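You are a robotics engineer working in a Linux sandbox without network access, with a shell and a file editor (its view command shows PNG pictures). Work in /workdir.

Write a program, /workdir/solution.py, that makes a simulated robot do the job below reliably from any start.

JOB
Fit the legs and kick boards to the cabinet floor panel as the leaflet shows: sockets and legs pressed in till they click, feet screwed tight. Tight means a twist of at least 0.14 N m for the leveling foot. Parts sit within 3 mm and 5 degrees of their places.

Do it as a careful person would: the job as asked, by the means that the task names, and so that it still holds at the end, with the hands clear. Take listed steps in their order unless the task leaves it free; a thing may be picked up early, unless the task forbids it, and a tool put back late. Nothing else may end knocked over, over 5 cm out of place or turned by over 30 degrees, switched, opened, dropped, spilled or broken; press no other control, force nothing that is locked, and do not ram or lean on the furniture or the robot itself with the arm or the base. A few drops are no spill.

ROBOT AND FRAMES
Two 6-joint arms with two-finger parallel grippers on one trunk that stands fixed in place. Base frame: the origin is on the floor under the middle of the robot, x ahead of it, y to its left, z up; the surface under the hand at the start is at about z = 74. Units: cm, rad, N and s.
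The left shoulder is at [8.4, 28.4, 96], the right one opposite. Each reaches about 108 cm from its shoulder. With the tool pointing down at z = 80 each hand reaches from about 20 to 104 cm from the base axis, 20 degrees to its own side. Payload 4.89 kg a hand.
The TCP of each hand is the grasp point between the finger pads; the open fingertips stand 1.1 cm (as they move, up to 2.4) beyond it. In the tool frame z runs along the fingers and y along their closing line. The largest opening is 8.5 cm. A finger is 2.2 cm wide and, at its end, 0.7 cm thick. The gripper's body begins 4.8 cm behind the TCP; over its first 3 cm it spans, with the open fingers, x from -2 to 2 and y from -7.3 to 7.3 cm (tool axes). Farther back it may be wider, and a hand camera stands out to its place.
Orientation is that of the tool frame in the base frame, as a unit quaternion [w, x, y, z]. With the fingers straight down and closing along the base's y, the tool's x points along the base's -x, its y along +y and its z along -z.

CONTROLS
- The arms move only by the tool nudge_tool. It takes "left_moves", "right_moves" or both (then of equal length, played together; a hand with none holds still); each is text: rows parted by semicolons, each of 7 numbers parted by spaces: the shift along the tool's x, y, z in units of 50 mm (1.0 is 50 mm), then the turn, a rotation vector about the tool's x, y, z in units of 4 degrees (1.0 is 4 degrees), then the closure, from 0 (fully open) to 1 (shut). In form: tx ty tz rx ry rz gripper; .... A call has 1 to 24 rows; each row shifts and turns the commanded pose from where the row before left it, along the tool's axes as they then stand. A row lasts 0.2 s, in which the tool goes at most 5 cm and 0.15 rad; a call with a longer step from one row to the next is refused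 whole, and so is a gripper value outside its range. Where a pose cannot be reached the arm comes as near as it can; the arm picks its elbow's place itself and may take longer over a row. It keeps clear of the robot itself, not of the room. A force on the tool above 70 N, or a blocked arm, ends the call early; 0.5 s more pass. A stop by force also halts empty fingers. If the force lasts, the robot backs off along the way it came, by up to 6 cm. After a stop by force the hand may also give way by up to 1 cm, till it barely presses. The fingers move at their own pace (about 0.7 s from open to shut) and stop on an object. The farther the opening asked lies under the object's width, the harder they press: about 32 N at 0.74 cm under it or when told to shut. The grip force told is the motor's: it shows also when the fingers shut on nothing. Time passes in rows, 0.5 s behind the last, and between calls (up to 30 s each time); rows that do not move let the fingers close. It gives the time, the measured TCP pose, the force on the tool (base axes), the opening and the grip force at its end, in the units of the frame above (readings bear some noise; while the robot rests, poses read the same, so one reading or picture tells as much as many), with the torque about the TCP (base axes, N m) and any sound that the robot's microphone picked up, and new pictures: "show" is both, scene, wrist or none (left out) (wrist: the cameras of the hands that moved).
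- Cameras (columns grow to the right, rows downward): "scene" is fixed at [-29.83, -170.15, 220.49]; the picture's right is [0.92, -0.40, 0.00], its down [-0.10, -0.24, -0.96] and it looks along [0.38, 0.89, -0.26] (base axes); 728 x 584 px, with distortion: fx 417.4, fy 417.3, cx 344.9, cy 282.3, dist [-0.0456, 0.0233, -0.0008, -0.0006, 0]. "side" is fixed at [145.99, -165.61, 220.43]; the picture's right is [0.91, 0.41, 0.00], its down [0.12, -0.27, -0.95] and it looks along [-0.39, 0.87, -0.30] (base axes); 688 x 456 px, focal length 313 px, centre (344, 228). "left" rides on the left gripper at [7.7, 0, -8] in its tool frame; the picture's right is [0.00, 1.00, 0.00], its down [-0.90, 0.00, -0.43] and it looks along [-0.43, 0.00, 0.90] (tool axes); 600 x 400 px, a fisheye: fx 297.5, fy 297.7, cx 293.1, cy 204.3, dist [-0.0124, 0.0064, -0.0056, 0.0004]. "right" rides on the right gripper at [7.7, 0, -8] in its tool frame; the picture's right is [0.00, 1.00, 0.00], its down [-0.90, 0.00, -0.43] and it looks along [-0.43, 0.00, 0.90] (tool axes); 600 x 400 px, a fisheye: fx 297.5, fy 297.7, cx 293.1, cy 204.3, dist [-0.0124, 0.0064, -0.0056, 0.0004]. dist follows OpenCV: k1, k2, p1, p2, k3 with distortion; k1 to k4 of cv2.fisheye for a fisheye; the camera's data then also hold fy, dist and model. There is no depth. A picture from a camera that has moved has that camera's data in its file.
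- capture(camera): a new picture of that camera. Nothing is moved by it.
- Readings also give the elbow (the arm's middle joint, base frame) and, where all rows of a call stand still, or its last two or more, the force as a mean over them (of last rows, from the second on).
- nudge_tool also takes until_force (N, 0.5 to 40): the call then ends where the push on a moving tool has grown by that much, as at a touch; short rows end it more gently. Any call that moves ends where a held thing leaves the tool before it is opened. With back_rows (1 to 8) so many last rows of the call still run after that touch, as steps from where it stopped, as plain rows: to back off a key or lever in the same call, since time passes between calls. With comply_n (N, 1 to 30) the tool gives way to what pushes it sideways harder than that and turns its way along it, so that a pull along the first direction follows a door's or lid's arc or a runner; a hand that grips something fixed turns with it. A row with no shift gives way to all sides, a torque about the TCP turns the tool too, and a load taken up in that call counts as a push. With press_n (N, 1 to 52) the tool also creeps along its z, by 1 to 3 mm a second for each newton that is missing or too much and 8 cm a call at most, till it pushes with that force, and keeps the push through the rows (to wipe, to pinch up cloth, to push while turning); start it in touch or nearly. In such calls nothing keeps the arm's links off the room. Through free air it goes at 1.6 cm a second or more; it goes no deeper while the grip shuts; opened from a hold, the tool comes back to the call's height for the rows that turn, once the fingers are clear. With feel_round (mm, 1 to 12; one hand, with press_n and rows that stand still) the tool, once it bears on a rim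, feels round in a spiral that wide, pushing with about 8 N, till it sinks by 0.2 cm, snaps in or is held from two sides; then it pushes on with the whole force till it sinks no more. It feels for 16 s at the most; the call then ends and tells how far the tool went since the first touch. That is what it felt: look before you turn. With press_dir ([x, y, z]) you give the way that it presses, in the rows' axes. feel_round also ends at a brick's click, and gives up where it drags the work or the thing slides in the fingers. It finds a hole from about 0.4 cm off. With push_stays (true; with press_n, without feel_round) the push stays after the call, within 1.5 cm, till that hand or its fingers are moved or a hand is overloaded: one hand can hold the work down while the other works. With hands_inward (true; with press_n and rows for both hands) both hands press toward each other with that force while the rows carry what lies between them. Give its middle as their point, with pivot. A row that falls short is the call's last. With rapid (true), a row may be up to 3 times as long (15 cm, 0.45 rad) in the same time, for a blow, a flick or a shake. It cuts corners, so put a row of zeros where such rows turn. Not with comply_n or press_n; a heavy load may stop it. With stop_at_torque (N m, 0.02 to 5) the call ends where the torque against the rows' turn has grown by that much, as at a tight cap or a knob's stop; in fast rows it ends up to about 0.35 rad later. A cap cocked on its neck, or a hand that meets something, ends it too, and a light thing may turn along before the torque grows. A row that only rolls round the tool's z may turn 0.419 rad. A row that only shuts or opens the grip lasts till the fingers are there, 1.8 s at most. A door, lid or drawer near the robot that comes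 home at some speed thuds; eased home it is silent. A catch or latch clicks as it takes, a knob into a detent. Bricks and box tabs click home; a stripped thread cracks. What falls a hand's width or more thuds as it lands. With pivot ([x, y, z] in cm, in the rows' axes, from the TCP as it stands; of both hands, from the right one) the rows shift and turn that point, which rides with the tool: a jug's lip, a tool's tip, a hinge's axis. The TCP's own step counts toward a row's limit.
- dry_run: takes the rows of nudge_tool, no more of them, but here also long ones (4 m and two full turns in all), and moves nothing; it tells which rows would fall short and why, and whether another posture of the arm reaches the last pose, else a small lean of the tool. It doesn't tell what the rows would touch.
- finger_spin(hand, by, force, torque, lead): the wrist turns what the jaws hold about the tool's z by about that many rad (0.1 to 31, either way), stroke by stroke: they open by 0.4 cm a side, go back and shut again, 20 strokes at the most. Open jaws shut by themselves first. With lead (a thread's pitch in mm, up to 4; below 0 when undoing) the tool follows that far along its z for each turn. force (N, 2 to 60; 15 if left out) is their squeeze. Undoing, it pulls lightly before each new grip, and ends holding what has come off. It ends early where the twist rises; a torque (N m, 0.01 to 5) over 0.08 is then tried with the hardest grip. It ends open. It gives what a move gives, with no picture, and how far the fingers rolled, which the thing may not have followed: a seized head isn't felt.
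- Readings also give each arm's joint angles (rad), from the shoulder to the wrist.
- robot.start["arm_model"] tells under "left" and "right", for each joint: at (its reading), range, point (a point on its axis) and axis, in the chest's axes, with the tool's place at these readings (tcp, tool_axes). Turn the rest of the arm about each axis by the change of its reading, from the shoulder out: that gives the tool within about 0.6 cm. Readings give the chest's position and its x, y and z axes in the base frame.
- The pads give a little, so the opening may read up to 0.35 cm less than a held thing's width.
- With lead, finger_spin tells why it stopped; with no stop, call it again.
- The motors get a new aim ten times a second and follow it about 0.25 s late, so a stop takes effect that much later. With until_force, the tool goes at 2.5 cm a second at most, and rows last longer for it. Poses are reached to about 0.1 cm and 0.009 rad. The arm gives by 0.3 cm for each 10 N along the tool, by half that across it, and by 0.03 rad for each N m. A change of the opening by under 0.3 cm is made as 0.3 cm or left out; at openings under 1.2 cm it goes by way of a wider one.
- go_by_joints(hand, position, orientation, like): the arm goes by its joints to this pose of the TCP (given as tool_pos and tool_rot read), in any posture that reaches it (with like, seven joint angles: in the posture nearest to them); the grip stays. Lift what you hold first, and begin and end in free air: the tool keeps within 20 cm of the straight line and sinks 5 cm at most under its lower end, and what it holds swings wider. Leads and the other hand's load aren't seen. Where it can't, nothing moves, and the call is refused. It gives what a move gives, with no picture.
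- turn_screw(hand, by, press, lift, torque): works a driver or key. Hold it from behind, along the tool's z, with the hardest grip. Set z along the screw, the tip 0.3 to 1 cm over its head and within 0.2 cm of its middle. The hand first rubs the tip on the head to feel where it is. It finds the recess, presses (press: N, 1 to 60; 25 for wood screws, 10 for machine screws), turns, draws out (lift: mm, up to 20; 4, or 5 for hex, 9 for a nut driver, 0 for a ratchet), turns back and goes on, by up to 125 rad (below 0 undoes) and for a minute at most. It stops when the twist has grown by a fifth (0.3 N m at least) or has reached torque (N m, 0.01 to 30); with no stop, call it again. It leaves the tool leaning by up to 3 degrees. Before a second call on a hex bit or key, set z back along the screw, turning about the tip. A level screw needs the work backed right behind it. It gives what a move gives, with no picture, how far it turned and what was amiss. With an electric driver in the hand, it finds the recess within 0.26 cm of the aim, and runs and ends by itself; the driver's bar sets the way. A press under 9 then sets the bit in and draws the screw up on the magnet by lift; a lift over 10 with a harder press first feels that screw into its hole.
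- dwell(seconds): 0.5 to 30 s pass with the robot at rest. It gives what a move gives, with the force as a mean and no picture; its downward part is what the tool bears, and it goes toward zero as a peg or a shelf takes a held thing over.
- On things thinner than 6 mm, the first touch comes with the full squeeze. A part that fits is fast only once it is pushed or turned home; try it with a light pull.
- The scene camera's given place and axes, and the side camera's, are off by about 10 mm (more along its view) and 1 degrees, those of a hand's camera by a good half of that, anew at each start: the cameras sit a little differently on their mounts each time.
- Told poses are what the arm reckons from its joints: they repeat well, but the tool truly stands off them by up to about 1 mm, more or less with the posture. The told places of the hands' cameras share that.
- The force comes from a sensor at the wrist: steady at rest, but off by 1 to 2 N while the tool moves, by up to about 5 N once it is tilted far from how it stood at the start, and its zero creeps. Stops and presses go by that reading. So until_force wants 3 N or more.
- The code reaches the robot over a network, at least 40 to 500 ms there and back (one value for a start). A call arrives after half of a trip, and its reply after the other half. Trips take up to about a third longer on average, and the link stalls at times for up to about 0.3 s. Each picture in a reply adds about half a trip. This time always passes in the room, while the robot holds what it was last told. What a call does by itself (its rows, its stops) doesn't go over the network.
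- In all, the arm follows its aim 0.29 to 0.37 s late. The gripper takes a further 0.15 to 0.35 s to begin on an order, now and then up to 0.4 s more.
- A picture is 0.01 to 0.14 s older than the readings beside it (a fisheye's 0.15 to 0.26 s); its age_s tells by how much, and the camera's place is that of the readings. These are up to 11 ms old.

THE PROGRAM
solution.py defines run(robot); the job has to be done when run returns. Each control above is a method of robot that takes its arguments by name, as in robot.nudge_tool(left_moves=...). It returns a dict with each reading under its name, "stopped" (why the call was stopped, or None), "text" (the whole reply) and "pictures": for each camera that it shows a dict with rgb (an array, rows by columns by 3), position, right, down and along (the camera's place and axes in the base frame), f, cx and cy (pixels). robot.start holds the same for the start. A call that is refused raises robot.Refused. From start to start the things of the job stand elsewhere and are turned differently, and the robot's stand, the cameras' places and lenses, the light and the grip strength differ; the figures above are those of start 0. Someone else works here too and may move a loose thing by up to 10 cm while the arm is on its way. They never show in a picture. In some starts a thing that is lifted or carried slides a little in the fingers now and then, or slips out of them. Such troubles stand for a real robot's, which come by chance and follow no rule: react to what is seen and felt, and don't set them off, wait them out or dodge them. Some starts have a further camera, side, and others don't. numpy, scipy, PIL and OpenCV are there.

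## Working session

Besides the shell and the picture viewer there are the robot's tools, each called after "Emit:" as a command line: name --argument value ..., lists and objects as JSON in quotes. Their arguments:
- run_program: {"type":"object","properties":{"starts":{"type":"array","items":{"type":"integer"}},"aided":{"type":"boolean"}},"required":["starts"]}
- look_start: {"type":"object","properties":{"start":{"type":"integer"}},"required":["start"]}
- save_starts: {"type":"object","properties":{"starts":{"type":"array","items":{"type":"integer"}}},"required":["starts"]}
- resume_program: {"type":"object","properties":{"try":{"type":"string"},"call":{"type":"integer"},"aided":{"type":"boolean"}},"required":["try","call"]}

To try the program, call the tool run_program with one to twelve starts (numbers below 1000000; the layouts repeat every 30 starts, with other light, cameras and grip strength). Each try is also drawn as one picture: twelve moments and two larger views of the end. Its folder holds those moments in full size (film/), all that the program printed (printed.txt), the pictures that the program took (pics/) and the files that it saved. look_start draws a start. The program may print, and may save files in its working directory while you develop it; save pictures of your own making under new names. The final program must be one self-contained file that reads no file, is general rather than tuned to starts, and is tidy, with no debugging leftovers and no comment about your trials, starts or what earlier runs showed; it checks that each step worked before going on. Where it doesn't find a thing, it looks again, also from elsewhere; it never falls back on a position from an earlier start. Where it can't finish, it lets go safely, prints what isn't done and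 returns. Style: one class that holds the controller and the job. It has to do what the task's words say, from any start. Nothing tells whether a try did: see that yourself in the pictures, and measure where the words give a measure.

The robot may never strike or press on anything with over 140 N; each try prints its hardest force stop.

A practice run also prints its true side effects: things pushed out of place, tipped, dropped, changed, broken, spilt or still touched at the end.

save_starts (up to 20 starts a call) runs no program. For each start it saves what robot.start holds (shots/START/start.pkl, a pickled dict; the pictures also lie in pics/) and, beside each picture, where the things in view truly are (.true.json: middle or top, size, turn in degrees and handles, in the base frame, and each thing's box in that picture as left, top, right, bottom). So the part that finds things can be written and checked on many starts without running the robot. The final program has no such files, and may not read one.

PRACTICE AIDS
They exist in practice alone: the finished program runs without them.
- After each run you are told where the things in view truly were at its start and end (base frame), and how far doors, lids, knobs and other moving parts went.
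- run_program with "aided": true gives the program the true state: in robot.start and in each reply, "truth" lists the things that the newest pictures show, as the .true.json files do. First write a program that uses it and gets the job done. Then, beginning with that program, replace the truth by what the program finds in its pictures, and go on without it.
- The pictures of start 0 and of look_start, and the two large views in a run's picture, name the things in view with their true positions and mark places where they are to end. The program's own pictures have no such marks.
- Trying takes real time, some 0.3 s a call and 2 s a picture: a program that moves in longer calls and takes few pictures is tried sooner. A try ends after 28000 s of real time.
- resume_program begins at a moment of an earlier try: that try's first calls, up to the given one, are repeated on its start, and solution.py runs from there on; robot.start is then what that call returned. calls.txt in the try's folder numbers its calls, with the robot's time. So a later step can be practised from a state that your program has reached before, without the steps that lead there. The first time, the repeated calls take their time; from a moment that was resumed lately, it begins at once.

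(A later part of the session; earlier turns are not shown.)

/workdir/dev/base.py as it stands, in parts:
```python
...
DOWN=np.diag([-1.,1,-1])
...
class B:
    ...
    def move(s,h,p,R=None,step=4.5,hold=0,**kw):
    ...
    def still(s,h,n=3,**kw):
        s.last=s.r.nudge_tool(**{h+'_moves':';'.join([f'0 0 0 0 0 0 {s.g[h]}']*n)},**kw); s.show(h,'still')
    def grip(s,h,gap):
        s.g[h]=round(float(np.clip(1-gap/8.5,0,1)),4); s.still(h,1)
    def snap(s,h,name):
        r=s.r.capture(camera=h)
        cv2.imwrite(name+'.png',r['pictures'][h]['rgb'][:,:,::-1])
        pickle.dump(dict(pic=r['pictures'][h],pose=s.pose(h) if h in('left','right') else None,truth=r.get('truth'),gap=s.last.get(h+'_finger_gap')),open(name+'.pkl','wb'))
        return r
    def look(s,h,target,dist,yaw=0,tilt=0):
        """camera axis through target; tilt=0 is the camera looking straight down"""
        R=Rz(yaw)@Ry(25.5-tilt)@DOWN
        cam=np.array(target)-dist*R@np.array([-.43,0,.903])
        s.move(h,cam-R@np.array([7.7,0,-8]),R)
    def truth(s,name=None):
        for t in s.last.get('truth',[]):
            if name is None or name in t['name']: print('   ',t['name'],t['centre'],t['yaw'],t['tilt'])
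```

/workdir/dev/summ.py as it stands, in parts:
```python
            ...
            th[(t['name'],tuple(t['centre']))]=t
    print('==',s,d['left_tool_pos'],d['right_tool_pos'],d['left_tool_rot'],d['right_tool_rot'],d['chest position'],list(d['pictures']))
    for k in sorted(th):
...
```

View /workdir/view/b.png

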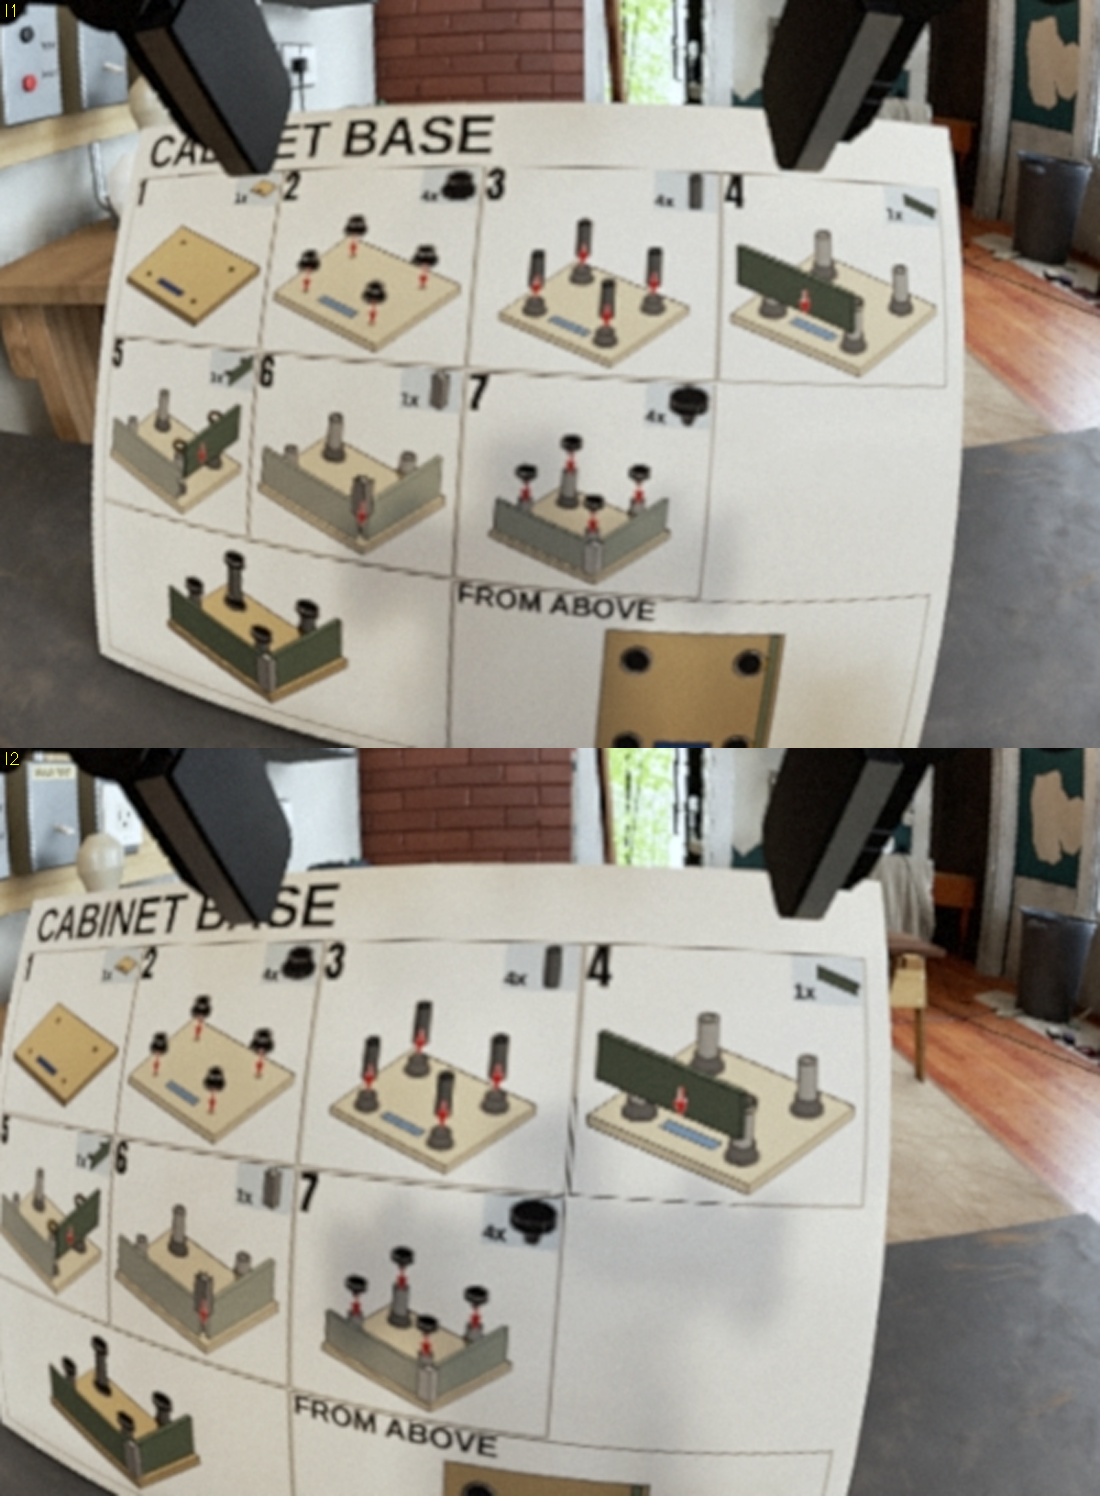

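View /workdir/view/a.png

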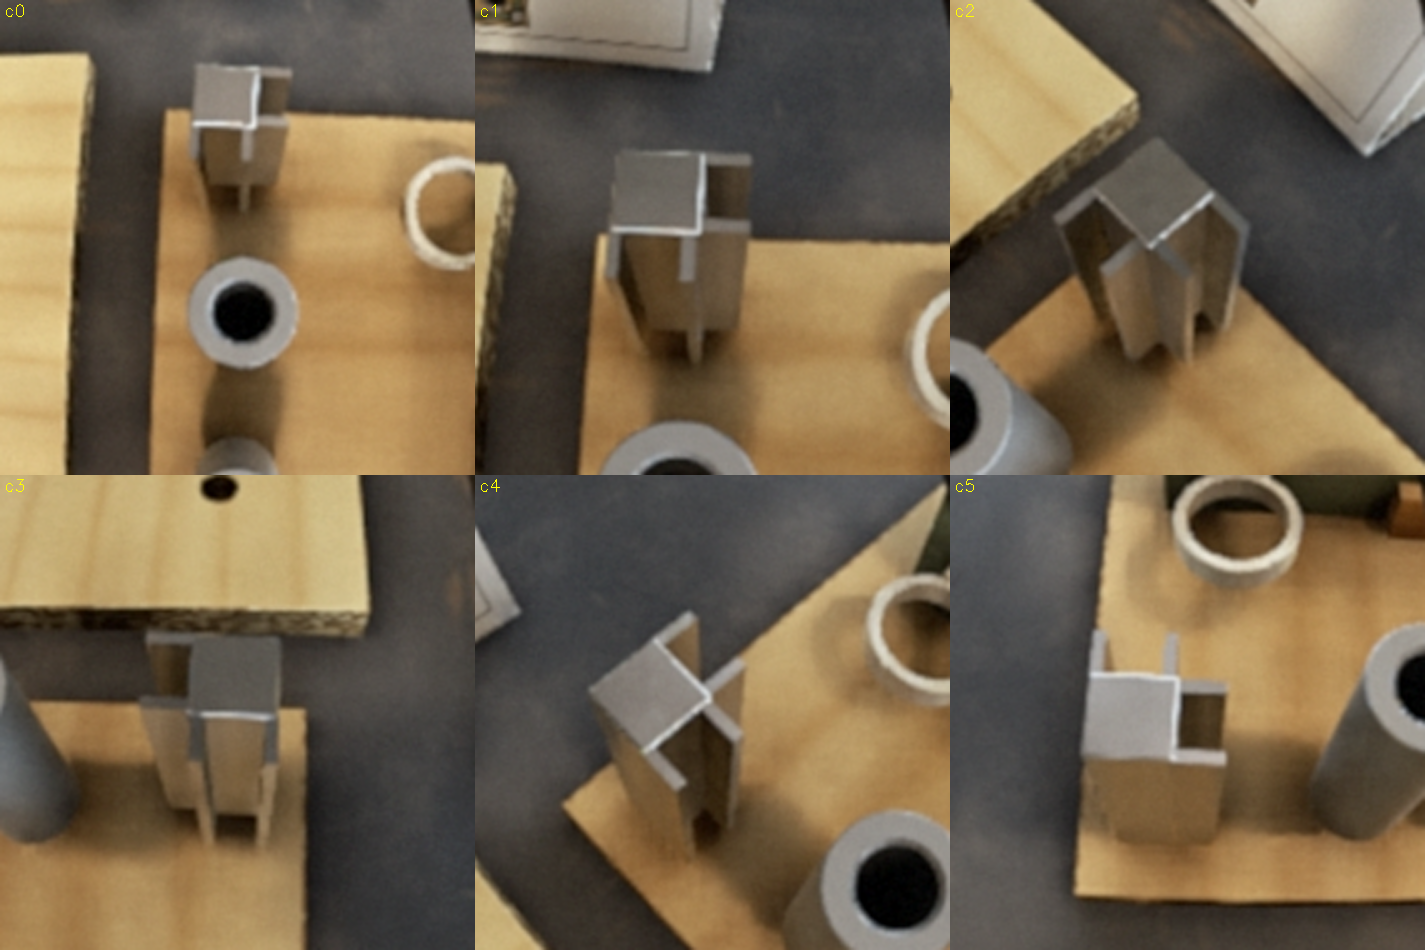

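```bash
cd /workdir; cat > dev/vis.py <<'E'
import numpy as np, cv2, pickle
from scipy.spatial.transform import Rotation as Rot
from scipy.optimize import least_squares
class V:
    def __init__(s,path,d=np.zeros(6)):
        D=pickle.load(open(path+'.pkl','rb')); p=s.p=D['pic']; s.D=D
        s.rgb=p['rgb']; s.R0=Rot.from_matrix(np.array([p['right'],p['down'],p['along']]).T).as_matrix(); s.c0=np.array(p['position']); s.set(d)
    def set(s,d):
        s.R=s.R0@Rot.from_rotvec(d[3:6]).as_matrix(); s.c=s.c0+s.R0@d[:3]; s.k=1+(d[6] if len(d)>6 else 0)
    def proj(s,P):
        q=(np.asarray(P,float)-s.c)@s.R; r=np.hypot(q[...,0],q[...,1])+1e-9; t=np.arctan2(r,q[...,2]); k=s.p['dist']; t2=t*t
        td=s.k*t*(1+t2*(k[0]+t2*(k[1]+t2*(k[2]+t2*k[3]))))/r
        return np.stack([s.p['f']*td*q[...,0]+s.p['cx'],s.p['fy']*td*q[...,1]+s.p['cy']],-1)
    def ray(s,uv):
        uv=np.asarray(uv,float); x=(uv[...,0]-s.p['cx'])/s.p['f']/s.k; y=(uv[...,1]-s.p['cy'])/s.p['fy']/s.k; td=np.hypot(x,y)+1e-9; t=td.copy(); k=s.p['dist']
        for _ in range(6): t2=t*t; t=td/(1+t2*(k[0]+t2*(k[1]+t2*(k[2]+t2*k[3]))))
        return np.stack([np.sin(t)*x/td,np.sin(t)*y/td,np.cos(t)],-1)@s.R.T
    def onz(s,uv,z):
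        r=s.ray(uv); return s.c+r*((z-s.c[2])/r[...,2])[...,None]
    def plane(s,o,ex,ey,w,h,res):
        a,b=np.meshgrid(np.arange(-w/2,w/2,res),np.arange(-h/2,h/2,res))
        uv=s.proj(np.array(o)+a[...,None]*np.array(ex)+b[...,None]*np.array(ey)).astype(np.float32)
        return cv2.remap(s.rgb,uv[...,0],uv[...,1],cv2.INTER_CUBIC)
def grid(im,w,h,res,step=1):
    im=im.copy(); ov=im.copy()
    for v in range(-int(w/2),int(w/2)+1,step):
        x=int(round((v+w/2)/res)); cv2.line(ov,(x,0),(x,im.shape[0]),(255,0,0) if v==0 else (0,255,255),1); cv2.putText(im,str(v),(x+2,10),0,.35,(255,0,255),1)
    for v in range(-int(h/2),int(h/2)+1,step):
        y=int(round((v+h/2)/res)); cv2.line(ov,(0,y),(im.shape[1],y),(255,0,0) if v==0 else (0,255,255),1); cv2.putText(im,str(v),(2,y-2),0,.35,(255,0,255),1)
    return cv2.addWeighted(im,.75,ov,.25,0)
def save(L,cols,g=1,name='a'):
    H=max(a.shape[0] for a in L); W=max(a.shape[1] for a in L)
    L=[np.pad((255*(a/255.)**g).astype('uint8'),((0,H-a.shape[0]),(0,W-a.shape[1]),(0,0))) for a in L]
    while len(L)%cols: L.append(L[0]*0)
    cv2.imwrite(f'/workdir/view/{name}.png',np.vstack([np.hstack(L[i:i+cols]) for i in range(0,len(L),cols)])[:,:,::-1])
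E
cat > dev/cal0.py <<'E'
import sys; sys.path.insert(0,'dev')
from vis import *
d='runs/004_start0/'
vs=[V(d+f'p{i}') for i in range(6)]+[V(d+n) for n in ['c1','c2','c3','c4','c5','b0','b1','b2','b3']]
H0=np.array([[72.6,-0.2,75.8],[72,-18.6,75.8],[91,-1,75.8],[90.5,-19.5,75.8]])
def hole(v,P):
    res=.04; im=v.plane(P,[1,0,0],[0,1,0],6,6,res).astype(float)[...,0]
    bg=np.median(im); m=(im<.55*bg).astype('uint8')
    n,lab,st,ce=cv2.connectedComponentsWithStats(m)
    c=[i for i in range(1,n) if .5<st[i,4]*res*res<2.5 and abs(st[i,2]-st[i,3])<6]
    if len(c)!=1: return None
    p=P+np.array([*(ce[c[0]]*res-3),0]); return v.proj(p),2*np.sqrt(st[c[0],4]*res*res/np.pi)
obs=[]
for i,v in enumerate(vs):
    for j,P in enumerate(H0):
        r=hole(v,P)
        if r: obs.append((i,j,r[0])); print(i,j,np.round(v.onz(r[0],75.8),2),round(r[1],2))
for free in (0,1):
  def f(x):
    dd=np.r_[x[:6],x[15]*free]
    for v in vs: v.set(dd)
    H=np.c_[x[6:14].reshape(4,2),np.full(4,x[14])]
    return np.concatenate([vs[i].proj(H[j])-uv for i,j,uv in obs])
  r=least_squares(f,np.r_[np.zeros(6),H0[:,:2].ravel(),75.8,0],loss='soft_l1',f_scale=.5)
  print(np.round(r.x,4),np.std(r.fun),np.median(abs(r.fun)))
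  H=r.x[6:14].reshape(4,2); print(np.round(np.linalg.norm(H[:,None]-H,axis=2),2),H.mean(0))
  if not free: np.save('dev/cal0_right.npy',r.x[:6]); print(np.round(r.fun.reshape(-1,2),1).tolist())
E
python3 dev/cal0.py
```

```text
0 0 [72.75  1.09 75.8 ] 1.45
0 1 [ 72.27 -18.43  75.8 ] 1.46
0 3 [ 89.76 -18.91  75.8 ] 1.46
1 0 [72.68  0.93 75.8 ] 1.46
1 1 [ 72.21 -18.51  75.8 ] 1.45
1 2 [90.22  0.55 75.8 ] 1.41
1 3 [ 89.72 -19.01  75.8 ] 1.46
2 0 [72.05  0.63 75.8 ] 1.42
2 1 [ 71.59 -18.94  75.8 ] 1.48
2 2 [89.59  0.22 75.8 ] 1.39
2 3 [ 89.02 -19.37  75.8 ] 1.48
3 0 [71.92 -0.2  75.8 ] 1.41
3 1 [ 71.53 -19.81  75.8 ] 1.47
3 2 [89.46 -0.71 75.8 ] 1.43
3 3 [ 89.   -20.19  75.8 ] 1.46
4 0 [73.41  0.56 75.8 ] 1.45
4 1 [ 72.92 -18.98  75.8 ] 1.44
4 2 [90.9   0.14 75.8 ] 1.43
4 3 [ 90.48 -19.5   75.8 ] 1.44
5 0 [73.46 -0.25 75.8 ] 1.46
5 1 [ 72.86 -19.87  75.8 ] 1.44
5 2 [90.88 -0.68 75.8 ] 1.49
5 3 [ 90.42 -20.32  75.8 ] 1.5
6 3 [ 89.36 -18.33  75.8 ] 1.49
7 0 [71.53  1.66 75.8 ] 1.32
7 1 [ 71.17 -18.26  75.8 ] 1.48
7 3 [ 88.77 -18.65  75.8 ] 1.48
8 0 [71.23  1.28 75.8 ] 1.21
8 1 [ 69.74 -18.35  75.8 ] 1.01
8 2 [89.09  0.78 75.8 ] 1.38
8 3 [ 88.64 -19.24  75.8 ] 1.48
9 3 [ 89.82 -18.5   75.8 ] 1.5
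10 1 [ 72.83 -18.63  75.8 ] 1.47
11 0 [72.81  1.94 75.8 ] 1.29
11 1 [ 72.32 -17.65  75.8 ] 1.41
13 0 [72.8   1.97 75.8 ] 1.21
13 1 [ 72.31 -17.58  75.8 ] 1.43
13 3 [ 89.92 -17.89  75.8 ] 0.89
14 0 [71.88  1.76 75.8 ] 0.98
14 1 [ 71.49 -18.17  75.8 ] 1.34
14 2 [89.61  1.28 75.8 ] 1.15
14 3 [ 89.06 -18.65  75.8 ] 1.29
[-6.75900e-01  3.08600e-01  7.73900e-01  9.20000e-03 -3.60000e-03
  2.00000e-04  7.29323e+01 -1.13400e-01  7.24473e+01 -1.91100e+01
  8.99533e+01 -5.52400e-01  8.94672e+01 -1.95551e+01  7.58803e+01
  0.00000e+00] 0.8532296025786728 0.14766990769805943
[[ 0.   19.   17.03 25.52]
 [19.    0.   25.51 17.03]
 [17.03 25.51  0.   19.01]
 [25.52 17.03 19.01  0.  ]] [81.20004839 -9.83274034]
[[-0.0, -0.2], [0.1, -0.1], [0.3, -0.1], [0.0, 0.2], [-0.1, 0.2], [0.1, 0.4], [0.1, 0.3], [0.4, -0.2], [0.3, -0.4], [0.3, -0.1], [0.2, -0.3], [-0.2, 0.2], [-0.1, 0.3], [-0.2, 0.1], [0.1, -0.1], [-0.1, 0.2], [0.2, 0.1], [-0.1, 0.2], [0.1, 0.0], [-0.1, 0.3], [0.1, -0.0], [-0.1, 0.2], [-0.1, -0.3], [-0.0, -0.9], [-0.0, -0.0], [-0.1, -0.1], [-0.1, -0.0], [-0.4, 0.1], [-7.4, -1.8], [-0.3, -0.0], [-0.2, -0.1], [0.2, 0.2], [-0.4, -0.2], [0.3, 0.2], [0.3, 0.2], [0.1, -0.1], [-0.2, -0.1], [-0.0, 0.0], [-0.2, 0.1], [0.1, 0.0], [0.1, -0.0], [0.1, -0.0]]
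[-6.63100e-01  3.20700e-01  8.07200e-01  9.60000e-03 -4.00000e-03
  1.00000e-04  7.29325e+01 -1.12900e-01  7.24473e+01 -1.91085e+01
  8.99540e+01 -5.53600e-01  8.94678e+01 -1.95561e+01  7.58846e+01
 -1.10000e-03] 0.8511845452880501 0.1527462126189505
[[ 0.   19.   17.03 25.52]
 [19.    0.   25.51 17.03]
 [17.03 25.51  0.   19.01]
 [25.52 17.03 19.01  0.  ]] [81.20039595 -9.83280053]
```

```bash
cd /workdir; cat > dev/m1.py <<'E'
import sys; sys.path.insert(0,'dev')
from vis import *
d='runs/004_start0/'; cal=np.load('dev/cal0_right.npy')
vs={n:V(d+n,cal) for n in 'b0 b1 b2 b3 c0 c1 c2 c3 c4 c5 p0 p1 p2 p3 p4 p5 g1'.split()}
# generic edge fitter
def edges_fit(vs,model,x0,free,rng=3,it=8,verbose=True):
    x=np.array(x0,float)
    G={id(v):cv2.GaussianBlur(v.rgb.astype(np.float32),(0,0),.6) for v in vs}
    for k in range(it):
        obs=[]
        for v in vs:
            P,T,ok=model(x,v); uv=v.proj(P); t=v.proj(P+.01*T)-uv; t/=np.linalg.norm(t,axis=1)[:,None]; n=t[:,::-1]*[1,-1]
            s=np.arange(-rng,rng+.01,.25); q=(uv[:,None]+n[:,None]*s[None,:,None]).astype(np.float32)
            pr=cv2.remap(G[id(v)],q[...,0],q[...,1],cv2.INTER_CUBIC); g=np.linalg.norm(pr[:,2:]-pr[:,:-2],axis=2)
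            j=g.argmax(1); good=ok&(j>0)&(j<g.shape[1]-1)&(g.max(1)>4)&(uv[:,0]>30)&(uv[:,0]<570)&(uv[:,1]>5)&(uv[:,1]<255)
            obs.append((v,good,n,uv+n*s[j+1][:,None]))
        def f(y):
            xx=x.copy(); xx[free]=y
            return np.concatenate([((v.proj(model(xx,v)[0])-e)*n).sum(1)[g] for v,g,n,e in obs])
        r=least_squares(f,x[free],loss='cauchy',f_scale=.4); x[free]=r.x
    if verbose: print(np.round(x,3).tolist(),len(r.fun),'med',np.round(np.median(abs(r.fun)),2))
    return x
def rect(x,v):
    cx,cy,z,a,L,W=x; u=np.array([np.cos(a),np.sin(a),0]); w=np.array([-u[1],u[0],0]); c=np.array([cx,cy,z]); P=[];T=[]
    for sg in(-1,1):
        for t in np.linspace(-.45,.45,30): P.append(c+u*L*t+w*W/2*sg); T.append(u)
        for t in np.linspace(-.3,.3,10): P.append(c+u*L/2*sg+w*W*t); T.append(w)
    return np.array(P),np.array(T),np.ones(len(P),bool)
def circ(x,v):
    a=np.linspace(0,2*np.pi,40,endpoint=False); d=np.c_[np.cos(a),np.sin(a),0*a]
    return np.array(x[:3])+d*x[3],np.c_[-d[:,1],d[:,0],0*a],np.ones(40,bool)
if __name__=='__main__':
    L=[]
    for n in ['b0','b2']:
      for z in [83.4,80]:
        L.append(grid(vs[n].plane([76,-45,z],[1,0,0],[0,1,0],32,20,.04),32,20,.04))
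    save(L,2,.8)
    L=[grid(vs['b1'].plane([76,-43,79],[1,0,0],[0,0,-1],32,14,.03),32,14,.03),vs['b1'].rgb[::-1,::-1],vs['b3'].rgb[::-1,::-1]]
    save([cv2.resize(a,None,fx=1.5,fy=1.5) for a in L[1:]],2,.8,'b')
E
python3 dev/m1.py
```

```text
(no output)
```

View /workdir/view/a.png

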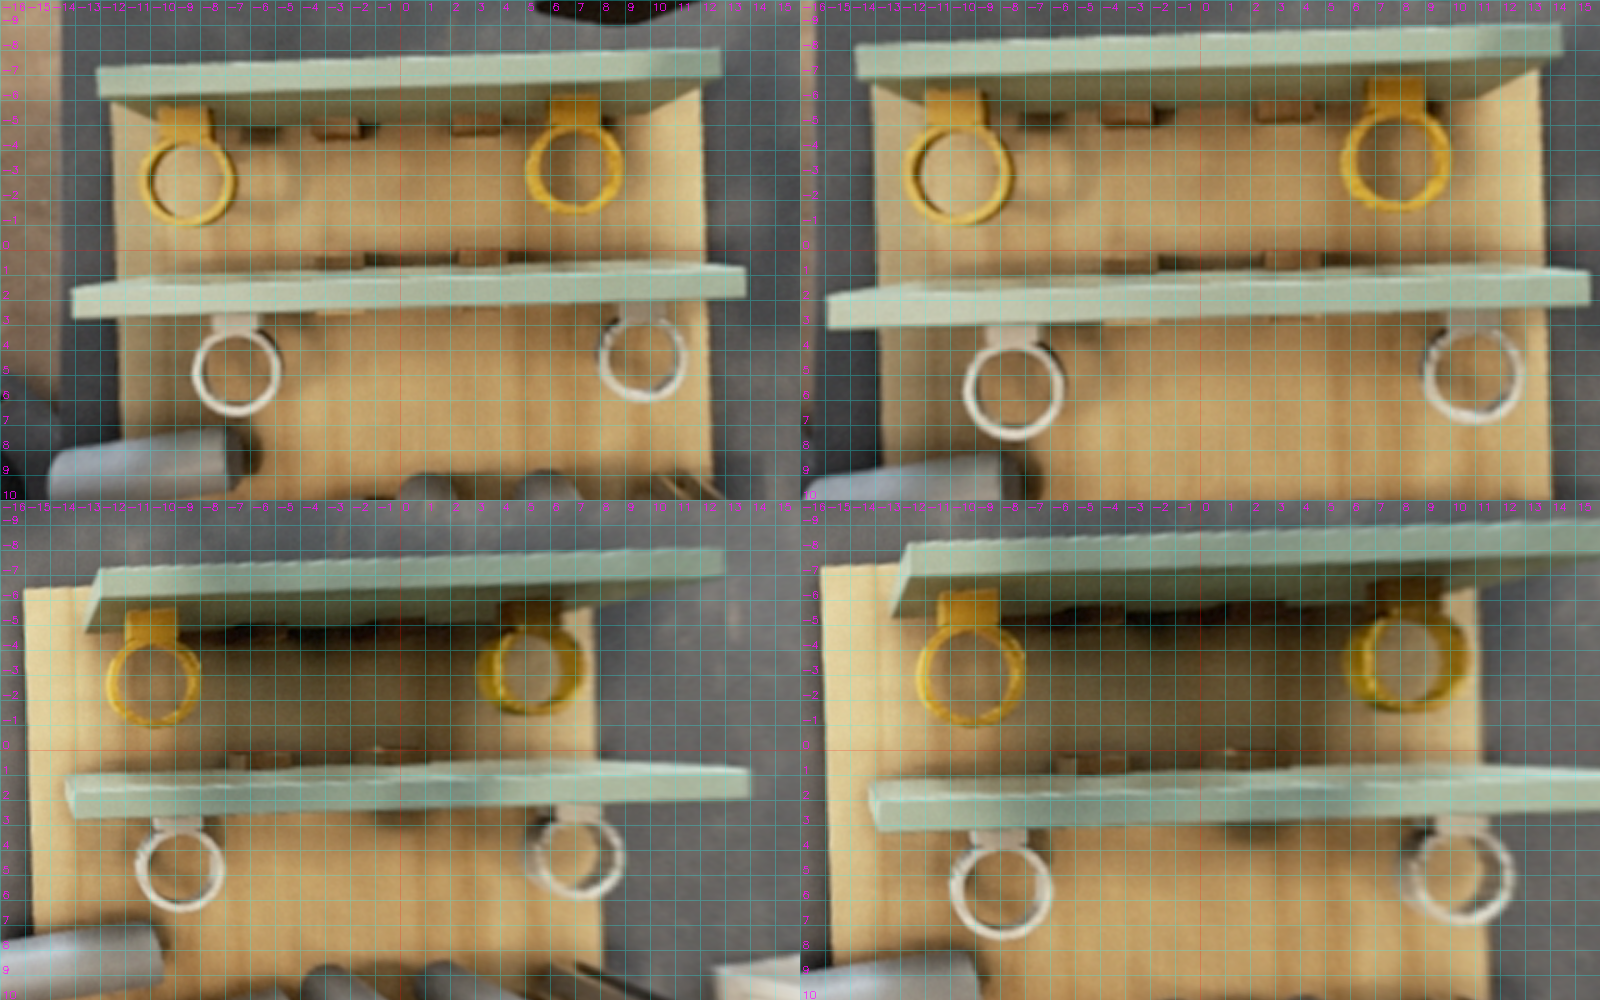

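View /workdir/view/b.png

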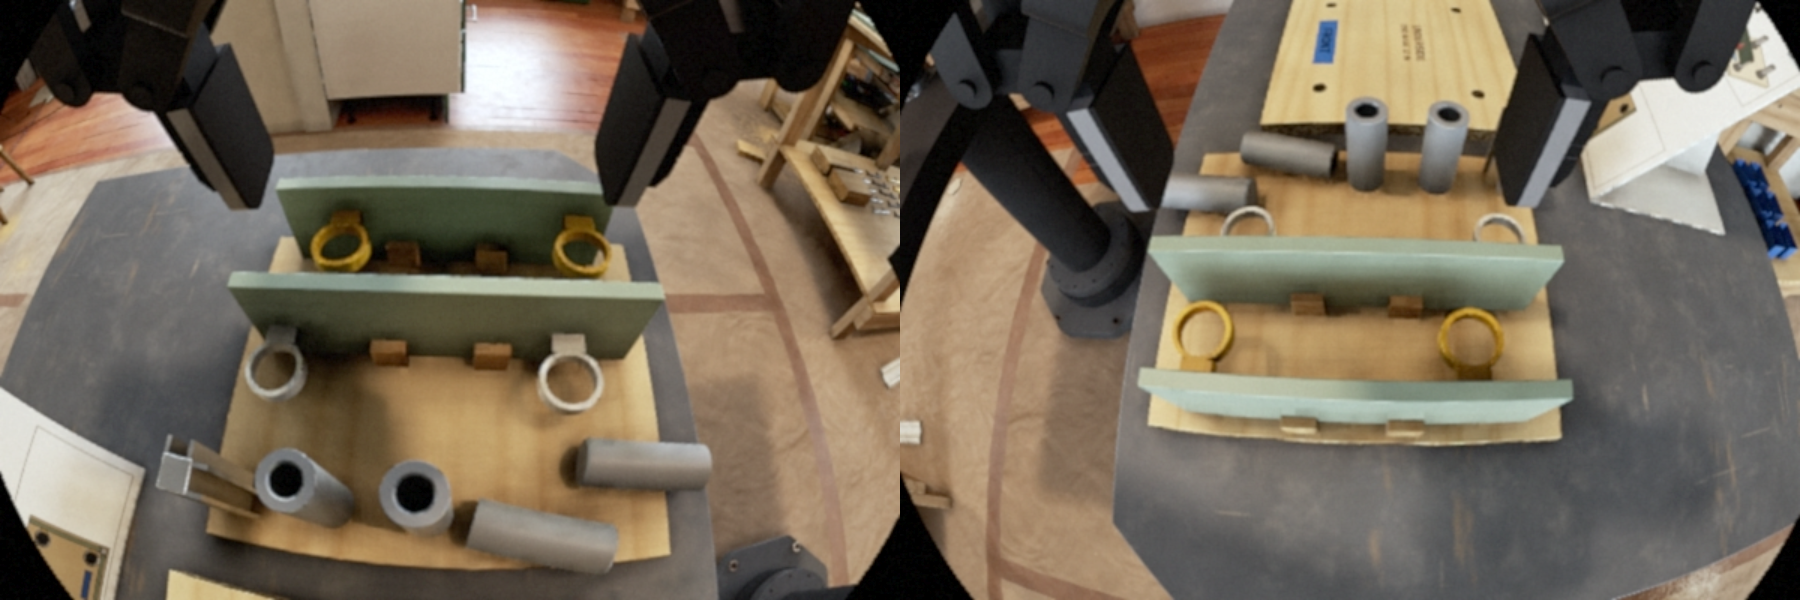

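```bash
cd /workdir; cat > dev/m2.py <<'E'
import sys; sys.path.insert(0,'dev')
from m1 import *
B=[vs[n] for n in 'b0 b1 b2 b3'.split()]
fb=edges_fit(B,rect,[76.35,-43.3,83.4,-.033,26.9,1.2],list(range(6)),rng=2)
sb=edges_fit(B,rect,[76.35,-52.1,83.4,-.033,24.9,1.2],list(range(6)),rng=2)
def loc(b,p):
    u=np.array([np.cos(b[3]),np.sin(b[3])]); d=p[:2]-b[:2]; print('   local',np.round([d@u,d@[-u[1],u[0]],p[2]-b[2]],2))
def ring(x,v):
    a=np.linspace(-.3*np.pi,1.3*np.pi,40); d=np.c_[np.cos(a),np.sin(a),0*a]; T=np.c_[-d[:,1],d[:,0],0*a]
    c=np.array(x[:3]); fac=(d@(v.c-c))
    P=np.r_[c+d*x[3],c+d*x[4],c+d*x[3]-[0,0,x[5]],c+d*x[4]-[0,0,x[5]]]
    return P,np.r_[T,T,T,T],np.r_[fac<0,fac>0,fac>3,fac<-3]
L=[]
for b,p in [(fb,[68.4,-39.3,78.9]),(fb,[87.3,-39.9,78.9]),(sb,[66.3,-48.1,80.2]),(sb,[83.3,-48.6,80.2])]:
    best=None
    x=edges_fit([v for v in B if not(b is fb and v is vs['b3'])],ring,[*p,2.15,1.75,1.0],list(range(6)),rng=2,it=15); loc(b,x)
    for v in B:
        P,T,ok=ring(x,v); c=v.proj(x[:3]).astype(int); im=cv2.resize(v.rgb[c[1]-35:c[1]+35,c[0]-35:c[0]+35],None,fx=4,fy=4,interpolation=cv2.INTER_CUBIC)
        for q in (v.proj(P[ok])-c+35.5)*4: cv2.circle(im,tuple(np.round(q-.5).astype(int)),1,(255,0,0),-1)
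        L.append(im)
save(L,4,.8)
def conn(x,v):
    cx,cy,z,a,S,Fl,t=x
    poly=np.array([[0,0],[S+Fl,0],[S+Fl,t],[S,t],[S,S-t],[S+Fl,S-t],[S+Fl,S],[S,S],[S,S+Fl],[S-t,S+Fl],[S-t,S],[t,S],[t,S+Fl],[0,S+Fl]])
    P=[];T=[]
    R=np.array([[np.cos(a),-np.sin(a)],[np.sin(a),np.cos(a)]])
    for i in range(14):
        p,q=poly[i],poly[(i+1)%14]; n=[12,1,4,5,4,1,4,4,1,4,5,4,1,12][i]
        for s in (np.arange(n)+1)/(n+1): P.append([*(R@(p+(q-p)*s)+[cx,cy]),z]); T.append([*(R@(q-p)/np.linalg.norm(q-p)),0])
    return np.array(P),np.array(T),np.ones(len(P),bool)
C=[vs[f'c{i}'] for i in range(1,6)]
x=edges_fit(C,conn,[91.25,-30.35,83.45,np.radians(177),2.0,1.05,.28],list(range(7)),rng=1.5,it=15)
L=[]
for v in C:
    P,T,ok=conn(x,v); c=v.proj(P.mean(0)).astype(int); im=cv2.resize(v.rgb[c[1]-45:c[1]+45,c[0]-45:c[0]+45],None,fx=3,fy=3,interpolation=cv2.INTER_CUBIC)
    for q in (v.proj(P[ok])-c+45.5)*3: cv2.circle(im,tuple(np.round(q-.5).astype(int)),1,(255,0,0),-1)
    L.append(im)
save(L,5,.8,'b')
edges_fit([vs[n] for n in ['c0','c1','b1','b3','p1']],circ,[83.4,-31.9,83.7,.9],list(range(4)),rng=2)
edges_fit([vs[n] for n in ['c0','c1','b1','b3','p1']],circ,[83.4,-31.9,83.7,1.6],list(range(4)),rng=2)
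E
python3 dev/m2.py
```

```text
[76.337, -43.317, 83.482, -0.031, 26.903, 1.211] 236 med 0.25
[76.364, -52.057, 83.688, -0.032, 24.685, 1.125] 172 med 0.27
[68.282, -39.214, 79.174, 2.036, 1.637, 0.21] 179 med 0.28
   local [-8.18  3.85 -4.31]
[185.273, -132.724, -124.52, 19.148, 15.019, 7.761] 77 med 0.3
   local [ 111.65  -85.99 -208.  ]Traceback (most recent call last):
  File "/workdir/dev/m2.py", line 18, in <module>
    P,T,ok=ring(x,v); c=v.proj(x[:3]).astype(int); im=cv2.resize(v.rgb[c[1]-35:c[1]+35,c[0]-35:c[0]+35],None,fx=4,fy=4,interpolation=cv2.INTER_CUBIC)
                                                      ~~~~~~~~~~^^^^^^^^^^^^^^^^^^^^^^^^^^^^^^^^^^^^^^^^^^^^^^^^^^^^^^^^^^^^^^^^^^^^^^^^^^^^^^^^^^^^^
cv2.error: OpenCV(4.12.0) /io/opencv/modules/imgproc/src/resize.cpp:4208: error: (-215:Assertion failed) !ssize.empty() in function 'resize'
```

View /workdir/view/a.png

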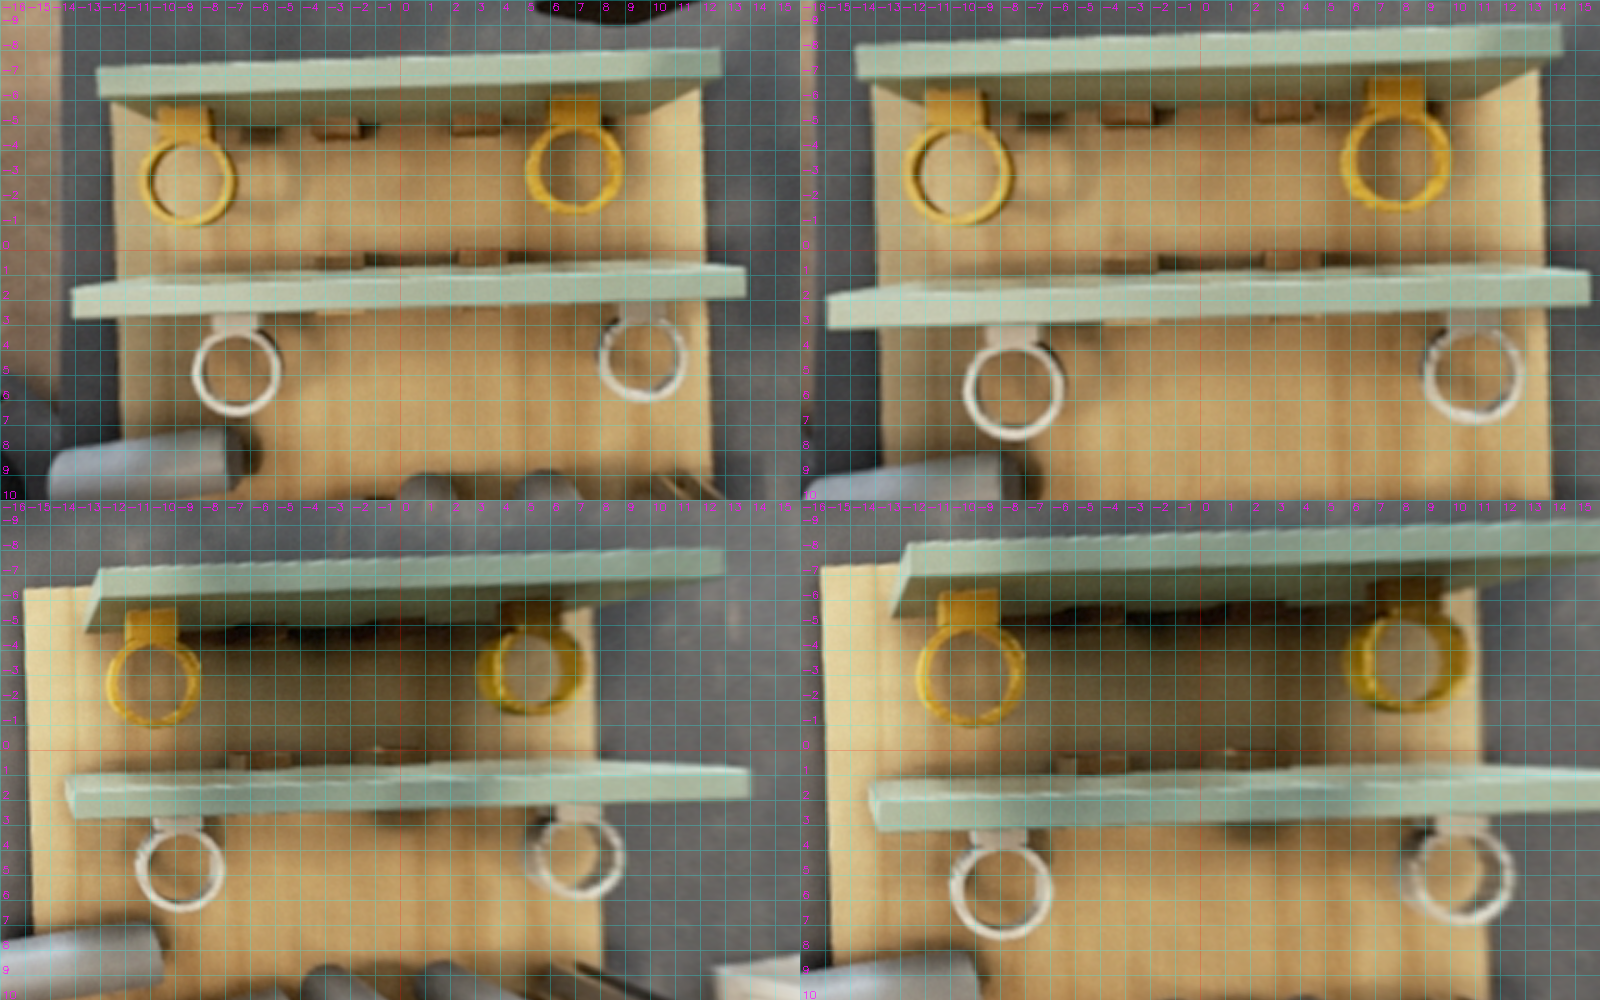

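View /workdir/view/b.png

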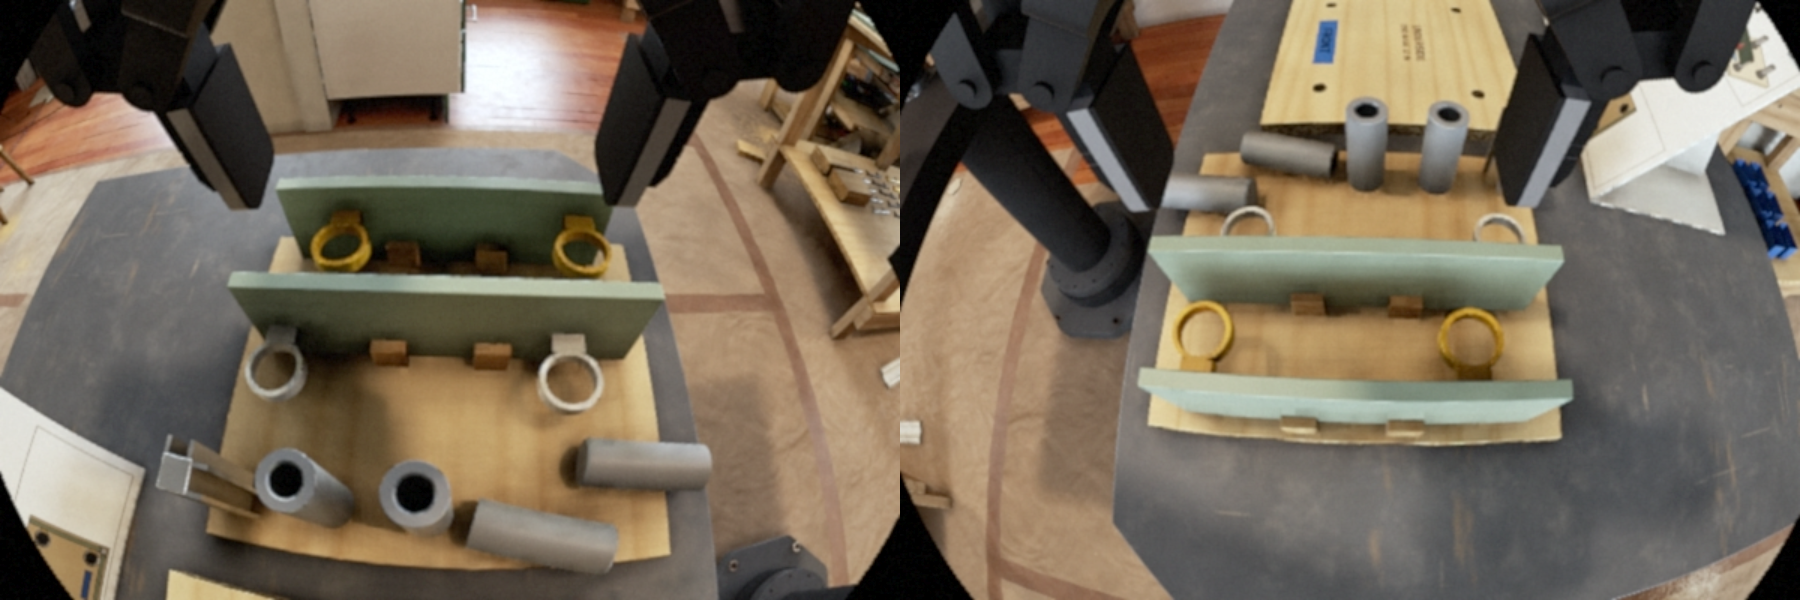

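```bash
cd /workdir; python3 - <<'E'
s=open('dev/m1.py').read()
s=s.replace("r=least_squares(f,x[free],loss='cauchy',f_scale=.4)","r=least_squares(lambda y:np.r_[f(y),(y-x[free])*2],x[free],loss='soft_l1',f_scale=.3)")
open('dev/m1.py','w').write(s)
s=open('dev/m2.py').read()
s=s.replace("[68.4,-39.3,78.9]","[68.4,-39.4,79.2]").replace("[87.3,-39.9,78.9]","[87.4,-40,79.2]").replace("[66.3,-48.1,80.2]","[66.4,-48.05,80.5]").replace("[83.3,-48.6,80.2]","[83.4,-48.6,80.5]").replace("2.15,1.75,1.0]","2.1,1.7,.8]").replace("rng=2,it=15","rng=1.5,it=15")
open('dev/m2.py','w').write(s)
E
python3 dev/m2.py
cat > solution.py <<'E'
import sys; sys.path.insert(0,'/workdir/dev')
from base import *
H=dict(nl=[72.93,-.11],nr=[72.45,-19.11],fl=[89.95,-.55],fr=[89.47,-19.56])
def run(robot):
    b=B(robot); L='left'
    b.move(L,[70,23,95],DOWN); b.still(L); b.move(L,[70,23,95],DOWN); b.move(L,[70,23,95],DOWN);b.move(L,[70,23,95],DOWN)
    b.verbose=False
    for i,(yaw,tilt) in enumerate([(0,0),(0,25),(60,25),(-60,25),(-120,25)]):
        b.look(L,[79,-5,75.8],32,yaw,tilt); b.snap(L,f'p{i}')
    for i,(yaw,tilt) in enumerate([(0,0),(0,45),(70,40),(-70,40)]):
        b.look(L,[66,24,77],22,yaw,tilt); b.snap(L,f's{i}')
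    b.verbose=True
    b.move(L,[64.9,14.7,88],DOWN); b.grip(L,6); b.snap(L,'g0')
    b.move(L,[64.9,14.7,79.0],DOWN); b.snap(L,'g1'); b.grip(L,0); b.snap(L,'g2')
    b.move(L,[64.9,14.7,84],DOWN); b.snap(L,'g3'); b.truth('socket')
    b.move(L,[H['nl'][0]+.2,H['nl'][1],81],DOWN); b.snap(L,'g4')
    b.move(L,[H['nl'][0]+.2,H['nl'][1],77],DOWN,step=.5,until_force=4)
    b.still(L,3,press_n=35,feel_round=5); b.snap(L,'g5'); b.truth('socket')
    b.grip(L,6); b.move(L,[*H['nl'],90],DOWN);b.snap(L,'g6'); b.truth('socket')
    print('real',time.time()-b.t0)
E
```

```text
[76.34, -43.316, 83.479, -0.031, 26.905, 1.211] 242 med 0.25
[76.362, -52.065, 83.653, -0.032, 24.723, 1.116] 182 med 0.27
[68.288, -39.213, 79.187, 2.037, 1.64, 0.834] 177 med 0.27
   local [-8.17  3.85 -4.29]
[87.331, -39.84, 79.085, 2.079, 1.631, -0.111] 72 med 0.23
   local [10.88  3.81 -4.39]
[66.521, -48.01, 80.641, 1.911, 1.657, 0.45] 216 med 0.44
   local [-9.96  3.74 -3.01]
[83.423, -48.449, 81.113, 1.901, 1.865, 0.894] 143 med 0.42
   local [ 6.94  3.84 -2.54]
[91.164, -30.307, 83.521, 3.096, 1.892, 1.16, 0.291] 275 med 0.27
[83.455, -31.861, 83.692, 0.903] 133 med 0.46
[83.478, -31.84, 83.722, 1.599] 131 med 0.33
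```

Emit:
run_program --starts '[0]' --aided true

```text
start 0: the program ran to its end; ended at 58 s after 40 calls; force stops 0; side effects: none; picture: runs/005_start0/film.png
truly, at the start (base frame, cm): cabinet floor panel middle [81.2, -9.9, 74.9], turned -92.0 degrees; front kick board middle [76.4, -40.7, 79.3], turned -2.0 degrees; side kick board middle [76.4, -49.5, 79.3], turned -2.0 degrees; corner connector middle [89.6, -31.8, 79.3], turned 87.0 degrees; leg socket middle [64.9, 14.7, 77.1], turned -91.0 degrees; cabinet leg middle [63.4, -33.8, 76.8], turned -147.0 degrees; leveling foot middle [75.0, 23.1, 76.5], turned -91.0 degrees; leg socket middle [74.9, 14.6, 77.1], turned -91.0 degrees; cabinet leg middle [70.4, -29.8, 76.8], turned -167.0 degrees; leveling foot middle [85.0, 23.0, 76.5], turned -91.0 degrees; leg socket middle [84.9, 14.5, 77.1], turned -91.0 degrees; cabinet leg middle [77.2, -31.7, 79.4], turned -92.0 degrees; leveling foot middle [65.1, 31.7, 76.5], turned -91.0 degrees; leg socket middle [65.0, 23.2, 77.1], turned -91.0 degrees; cabinet leg middle [83.4, -31.9, 79.4], turned -92.0 degrees; leveling foot middle [75.1, 31.6, 76.5], turned -91.0 degrees
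truly, at the end (base frame, cm): cabinet floor panel middle [81.2, -9.9, 74.9], turned -92.0 degrees; front kick board middle [76.4, -40.7, 79.3], turned -2.0 degrees; side kick board middle [76.4, -49.5, 79.3], turned -2.0 degrees; corner connector middle [89.6, -31.8, 79.3], turned 87.0 degrees; leg socket middle [73.0, -0.1, 76.5], turned -91.0 degrees; cabinet leg middle [63.4, -33.8, 76.8], turned -147.0 degrees; leveling foot middle [75.0, 23.1, 76.5], turned -91.0 degrees; leg socket middle [74.9, 14.6, 77.1], turned -91.0 degrees; cabinet leg middle [70.4, -29.8, 76.8], turned -167.0 degrees; leveling foot middle [85.0, 23.0, 76.5], turned -91.0 degrees; leg socket middle [84.9, 14.5, 77.1], turned -91.0 degrees; cabinet leg middle [77.2, -31.7, 79.4], turned -92.0 degrees; leveling foot middle [65.1, 31.7, 76.5], turned -91.0 degrees; leg socket middle [65.0, 23.2, 77.1], turned -91.0 degrees; cabinet leg middle [83.4, -31.9, 79.4], turned -92.0 degrees; leveling foot middle [75.1, 31.6, 76.5], turned -91.0 degrees
 [-0.13, 0.03, 0.02] gap 8.51 0.1  
move err 0.02 0.00 left t 6.4 p [70.01, 23.02, 95.01] F [0.1, 1.0, -0.8] T [-0.14, 0.02, 0.02] gap 8.51 0.0  
move err 9.99 8.48 left t 8.7 p [78.25, 3.99, 96.43] F [-0.1, -0.3, 0.5] T [0.04, -0.02, 0.0] gap 8.51 0.1  
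move err 0.04 0.28 left t 37.8 p [64.93, 14.69, 88.03] F [0.4, 0.8, -0.4] T [-0.12, 0.06, 0.0] gap 8.51 0.2  
still left t 39.5 p [64.91, 14.7, 88.02] F [0.2, 1.1, -0.1] T [-0.16, 0.04, 0.0] gap 6.04 0.2  
move err 0.02 0.49 left t 41.3 p [64.92, 14.71, 79.01] F [0.0, 0.4, 0.3] T [-0.06, 0.0, 0.02] gap 6.04 0.0  
still left t 44.0 p [64.92, 14.69, 79.06] F [-0.6, 0.5, 2.7] T [-0.07, -0.01, 0.02] gap 4.09 31.4  
move err 0.06 0.47 left t 45.6 p [64.91, 14.7, 83.94] F [-0.2, 0.4, -0.9] T [-0.05, 0.0, -0.02] gap 4.09 31.3  
    leg socket [64.8, 14.7, 82.0] -90.0 1
    leg socket [74.9, 14.6, 77.1] -91.0 0
    leg socket [84.9, 14.5, 77.1] -91.0 0
    leg socket [65.0, 23.2, 77.1] -91.0 0
move err 0.10 0.43 left t 47.7 p [73.04, -0.1, 80.97] F [0.4, 0.5, -0.5] T [-0.08, 0.07, -0.01] gap 4.09 31.9  
move err 2.49 0.26 left t 49.8 p [73.09, -0.16, 79.49] F [-1.3, -1.2, -0.4] T [-0.03, 0.01, 0.01] gap 4.09 31.3 stopped in row 5 (left hand): the force on the tool changed by as much as was asked; the commanded pose now lies on the row's line, as far along as the tool got ["stopped in row 5 (left hand): the force on the tool changed by as much as was asked; the commanded pose now lies on the row's line, as far along as the tool got"]
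still left t 54.0 p [73.09, -0.18, 78.43] F [-4.4, 1.5, 3.2] T [-0.12, -0.05, 0.0] gap 4.09 31.6 stopped in row 3 (left hand): it sank and bears again, or is held from two sides; the commanded pose is now the measured one ['the left tool went since the first touch: [-0.01, -0.02, -0.87]', 'heard: snap', 'stopped in row 3 (left hand): it sank and bears again, or is held from two sides; the commanded pose is now the measured one']
    leg socket [73.0, -0.1, 76.5] -91.0 0
    leg socket [74.9, 14.6, 77.1] -91.0 0
    leg socket [84.9, 14.5, 77.1] -91.0 0
    leg socket [65.0, 23.2, 77.1] -91.0 0
still left t 56.2 p [73.08, -0.18, 78.43] F [-0.3, 0.6, -0.1] T [-0.09, -0.04, 0.0] gap 6.01 0.0  
move err 0.11 0.28 left t 57.7 p [72.98, -0.12, 89.9] F [0.3, 0.5, -0.4] T [-0.06, 0.04, 0.01] gap 6.01 0.0  
    leg socket [73.0, -0.1, 76.5] -91.0 0
    leg socket [74.9, 14.6, 77.1] -91.0 0
    leg socket [84.9, 14.5, 77.1] -91.0 0
    leg socket [65.0, 23.2, 77.1] -91.0 0
real 44.8745481967926
```

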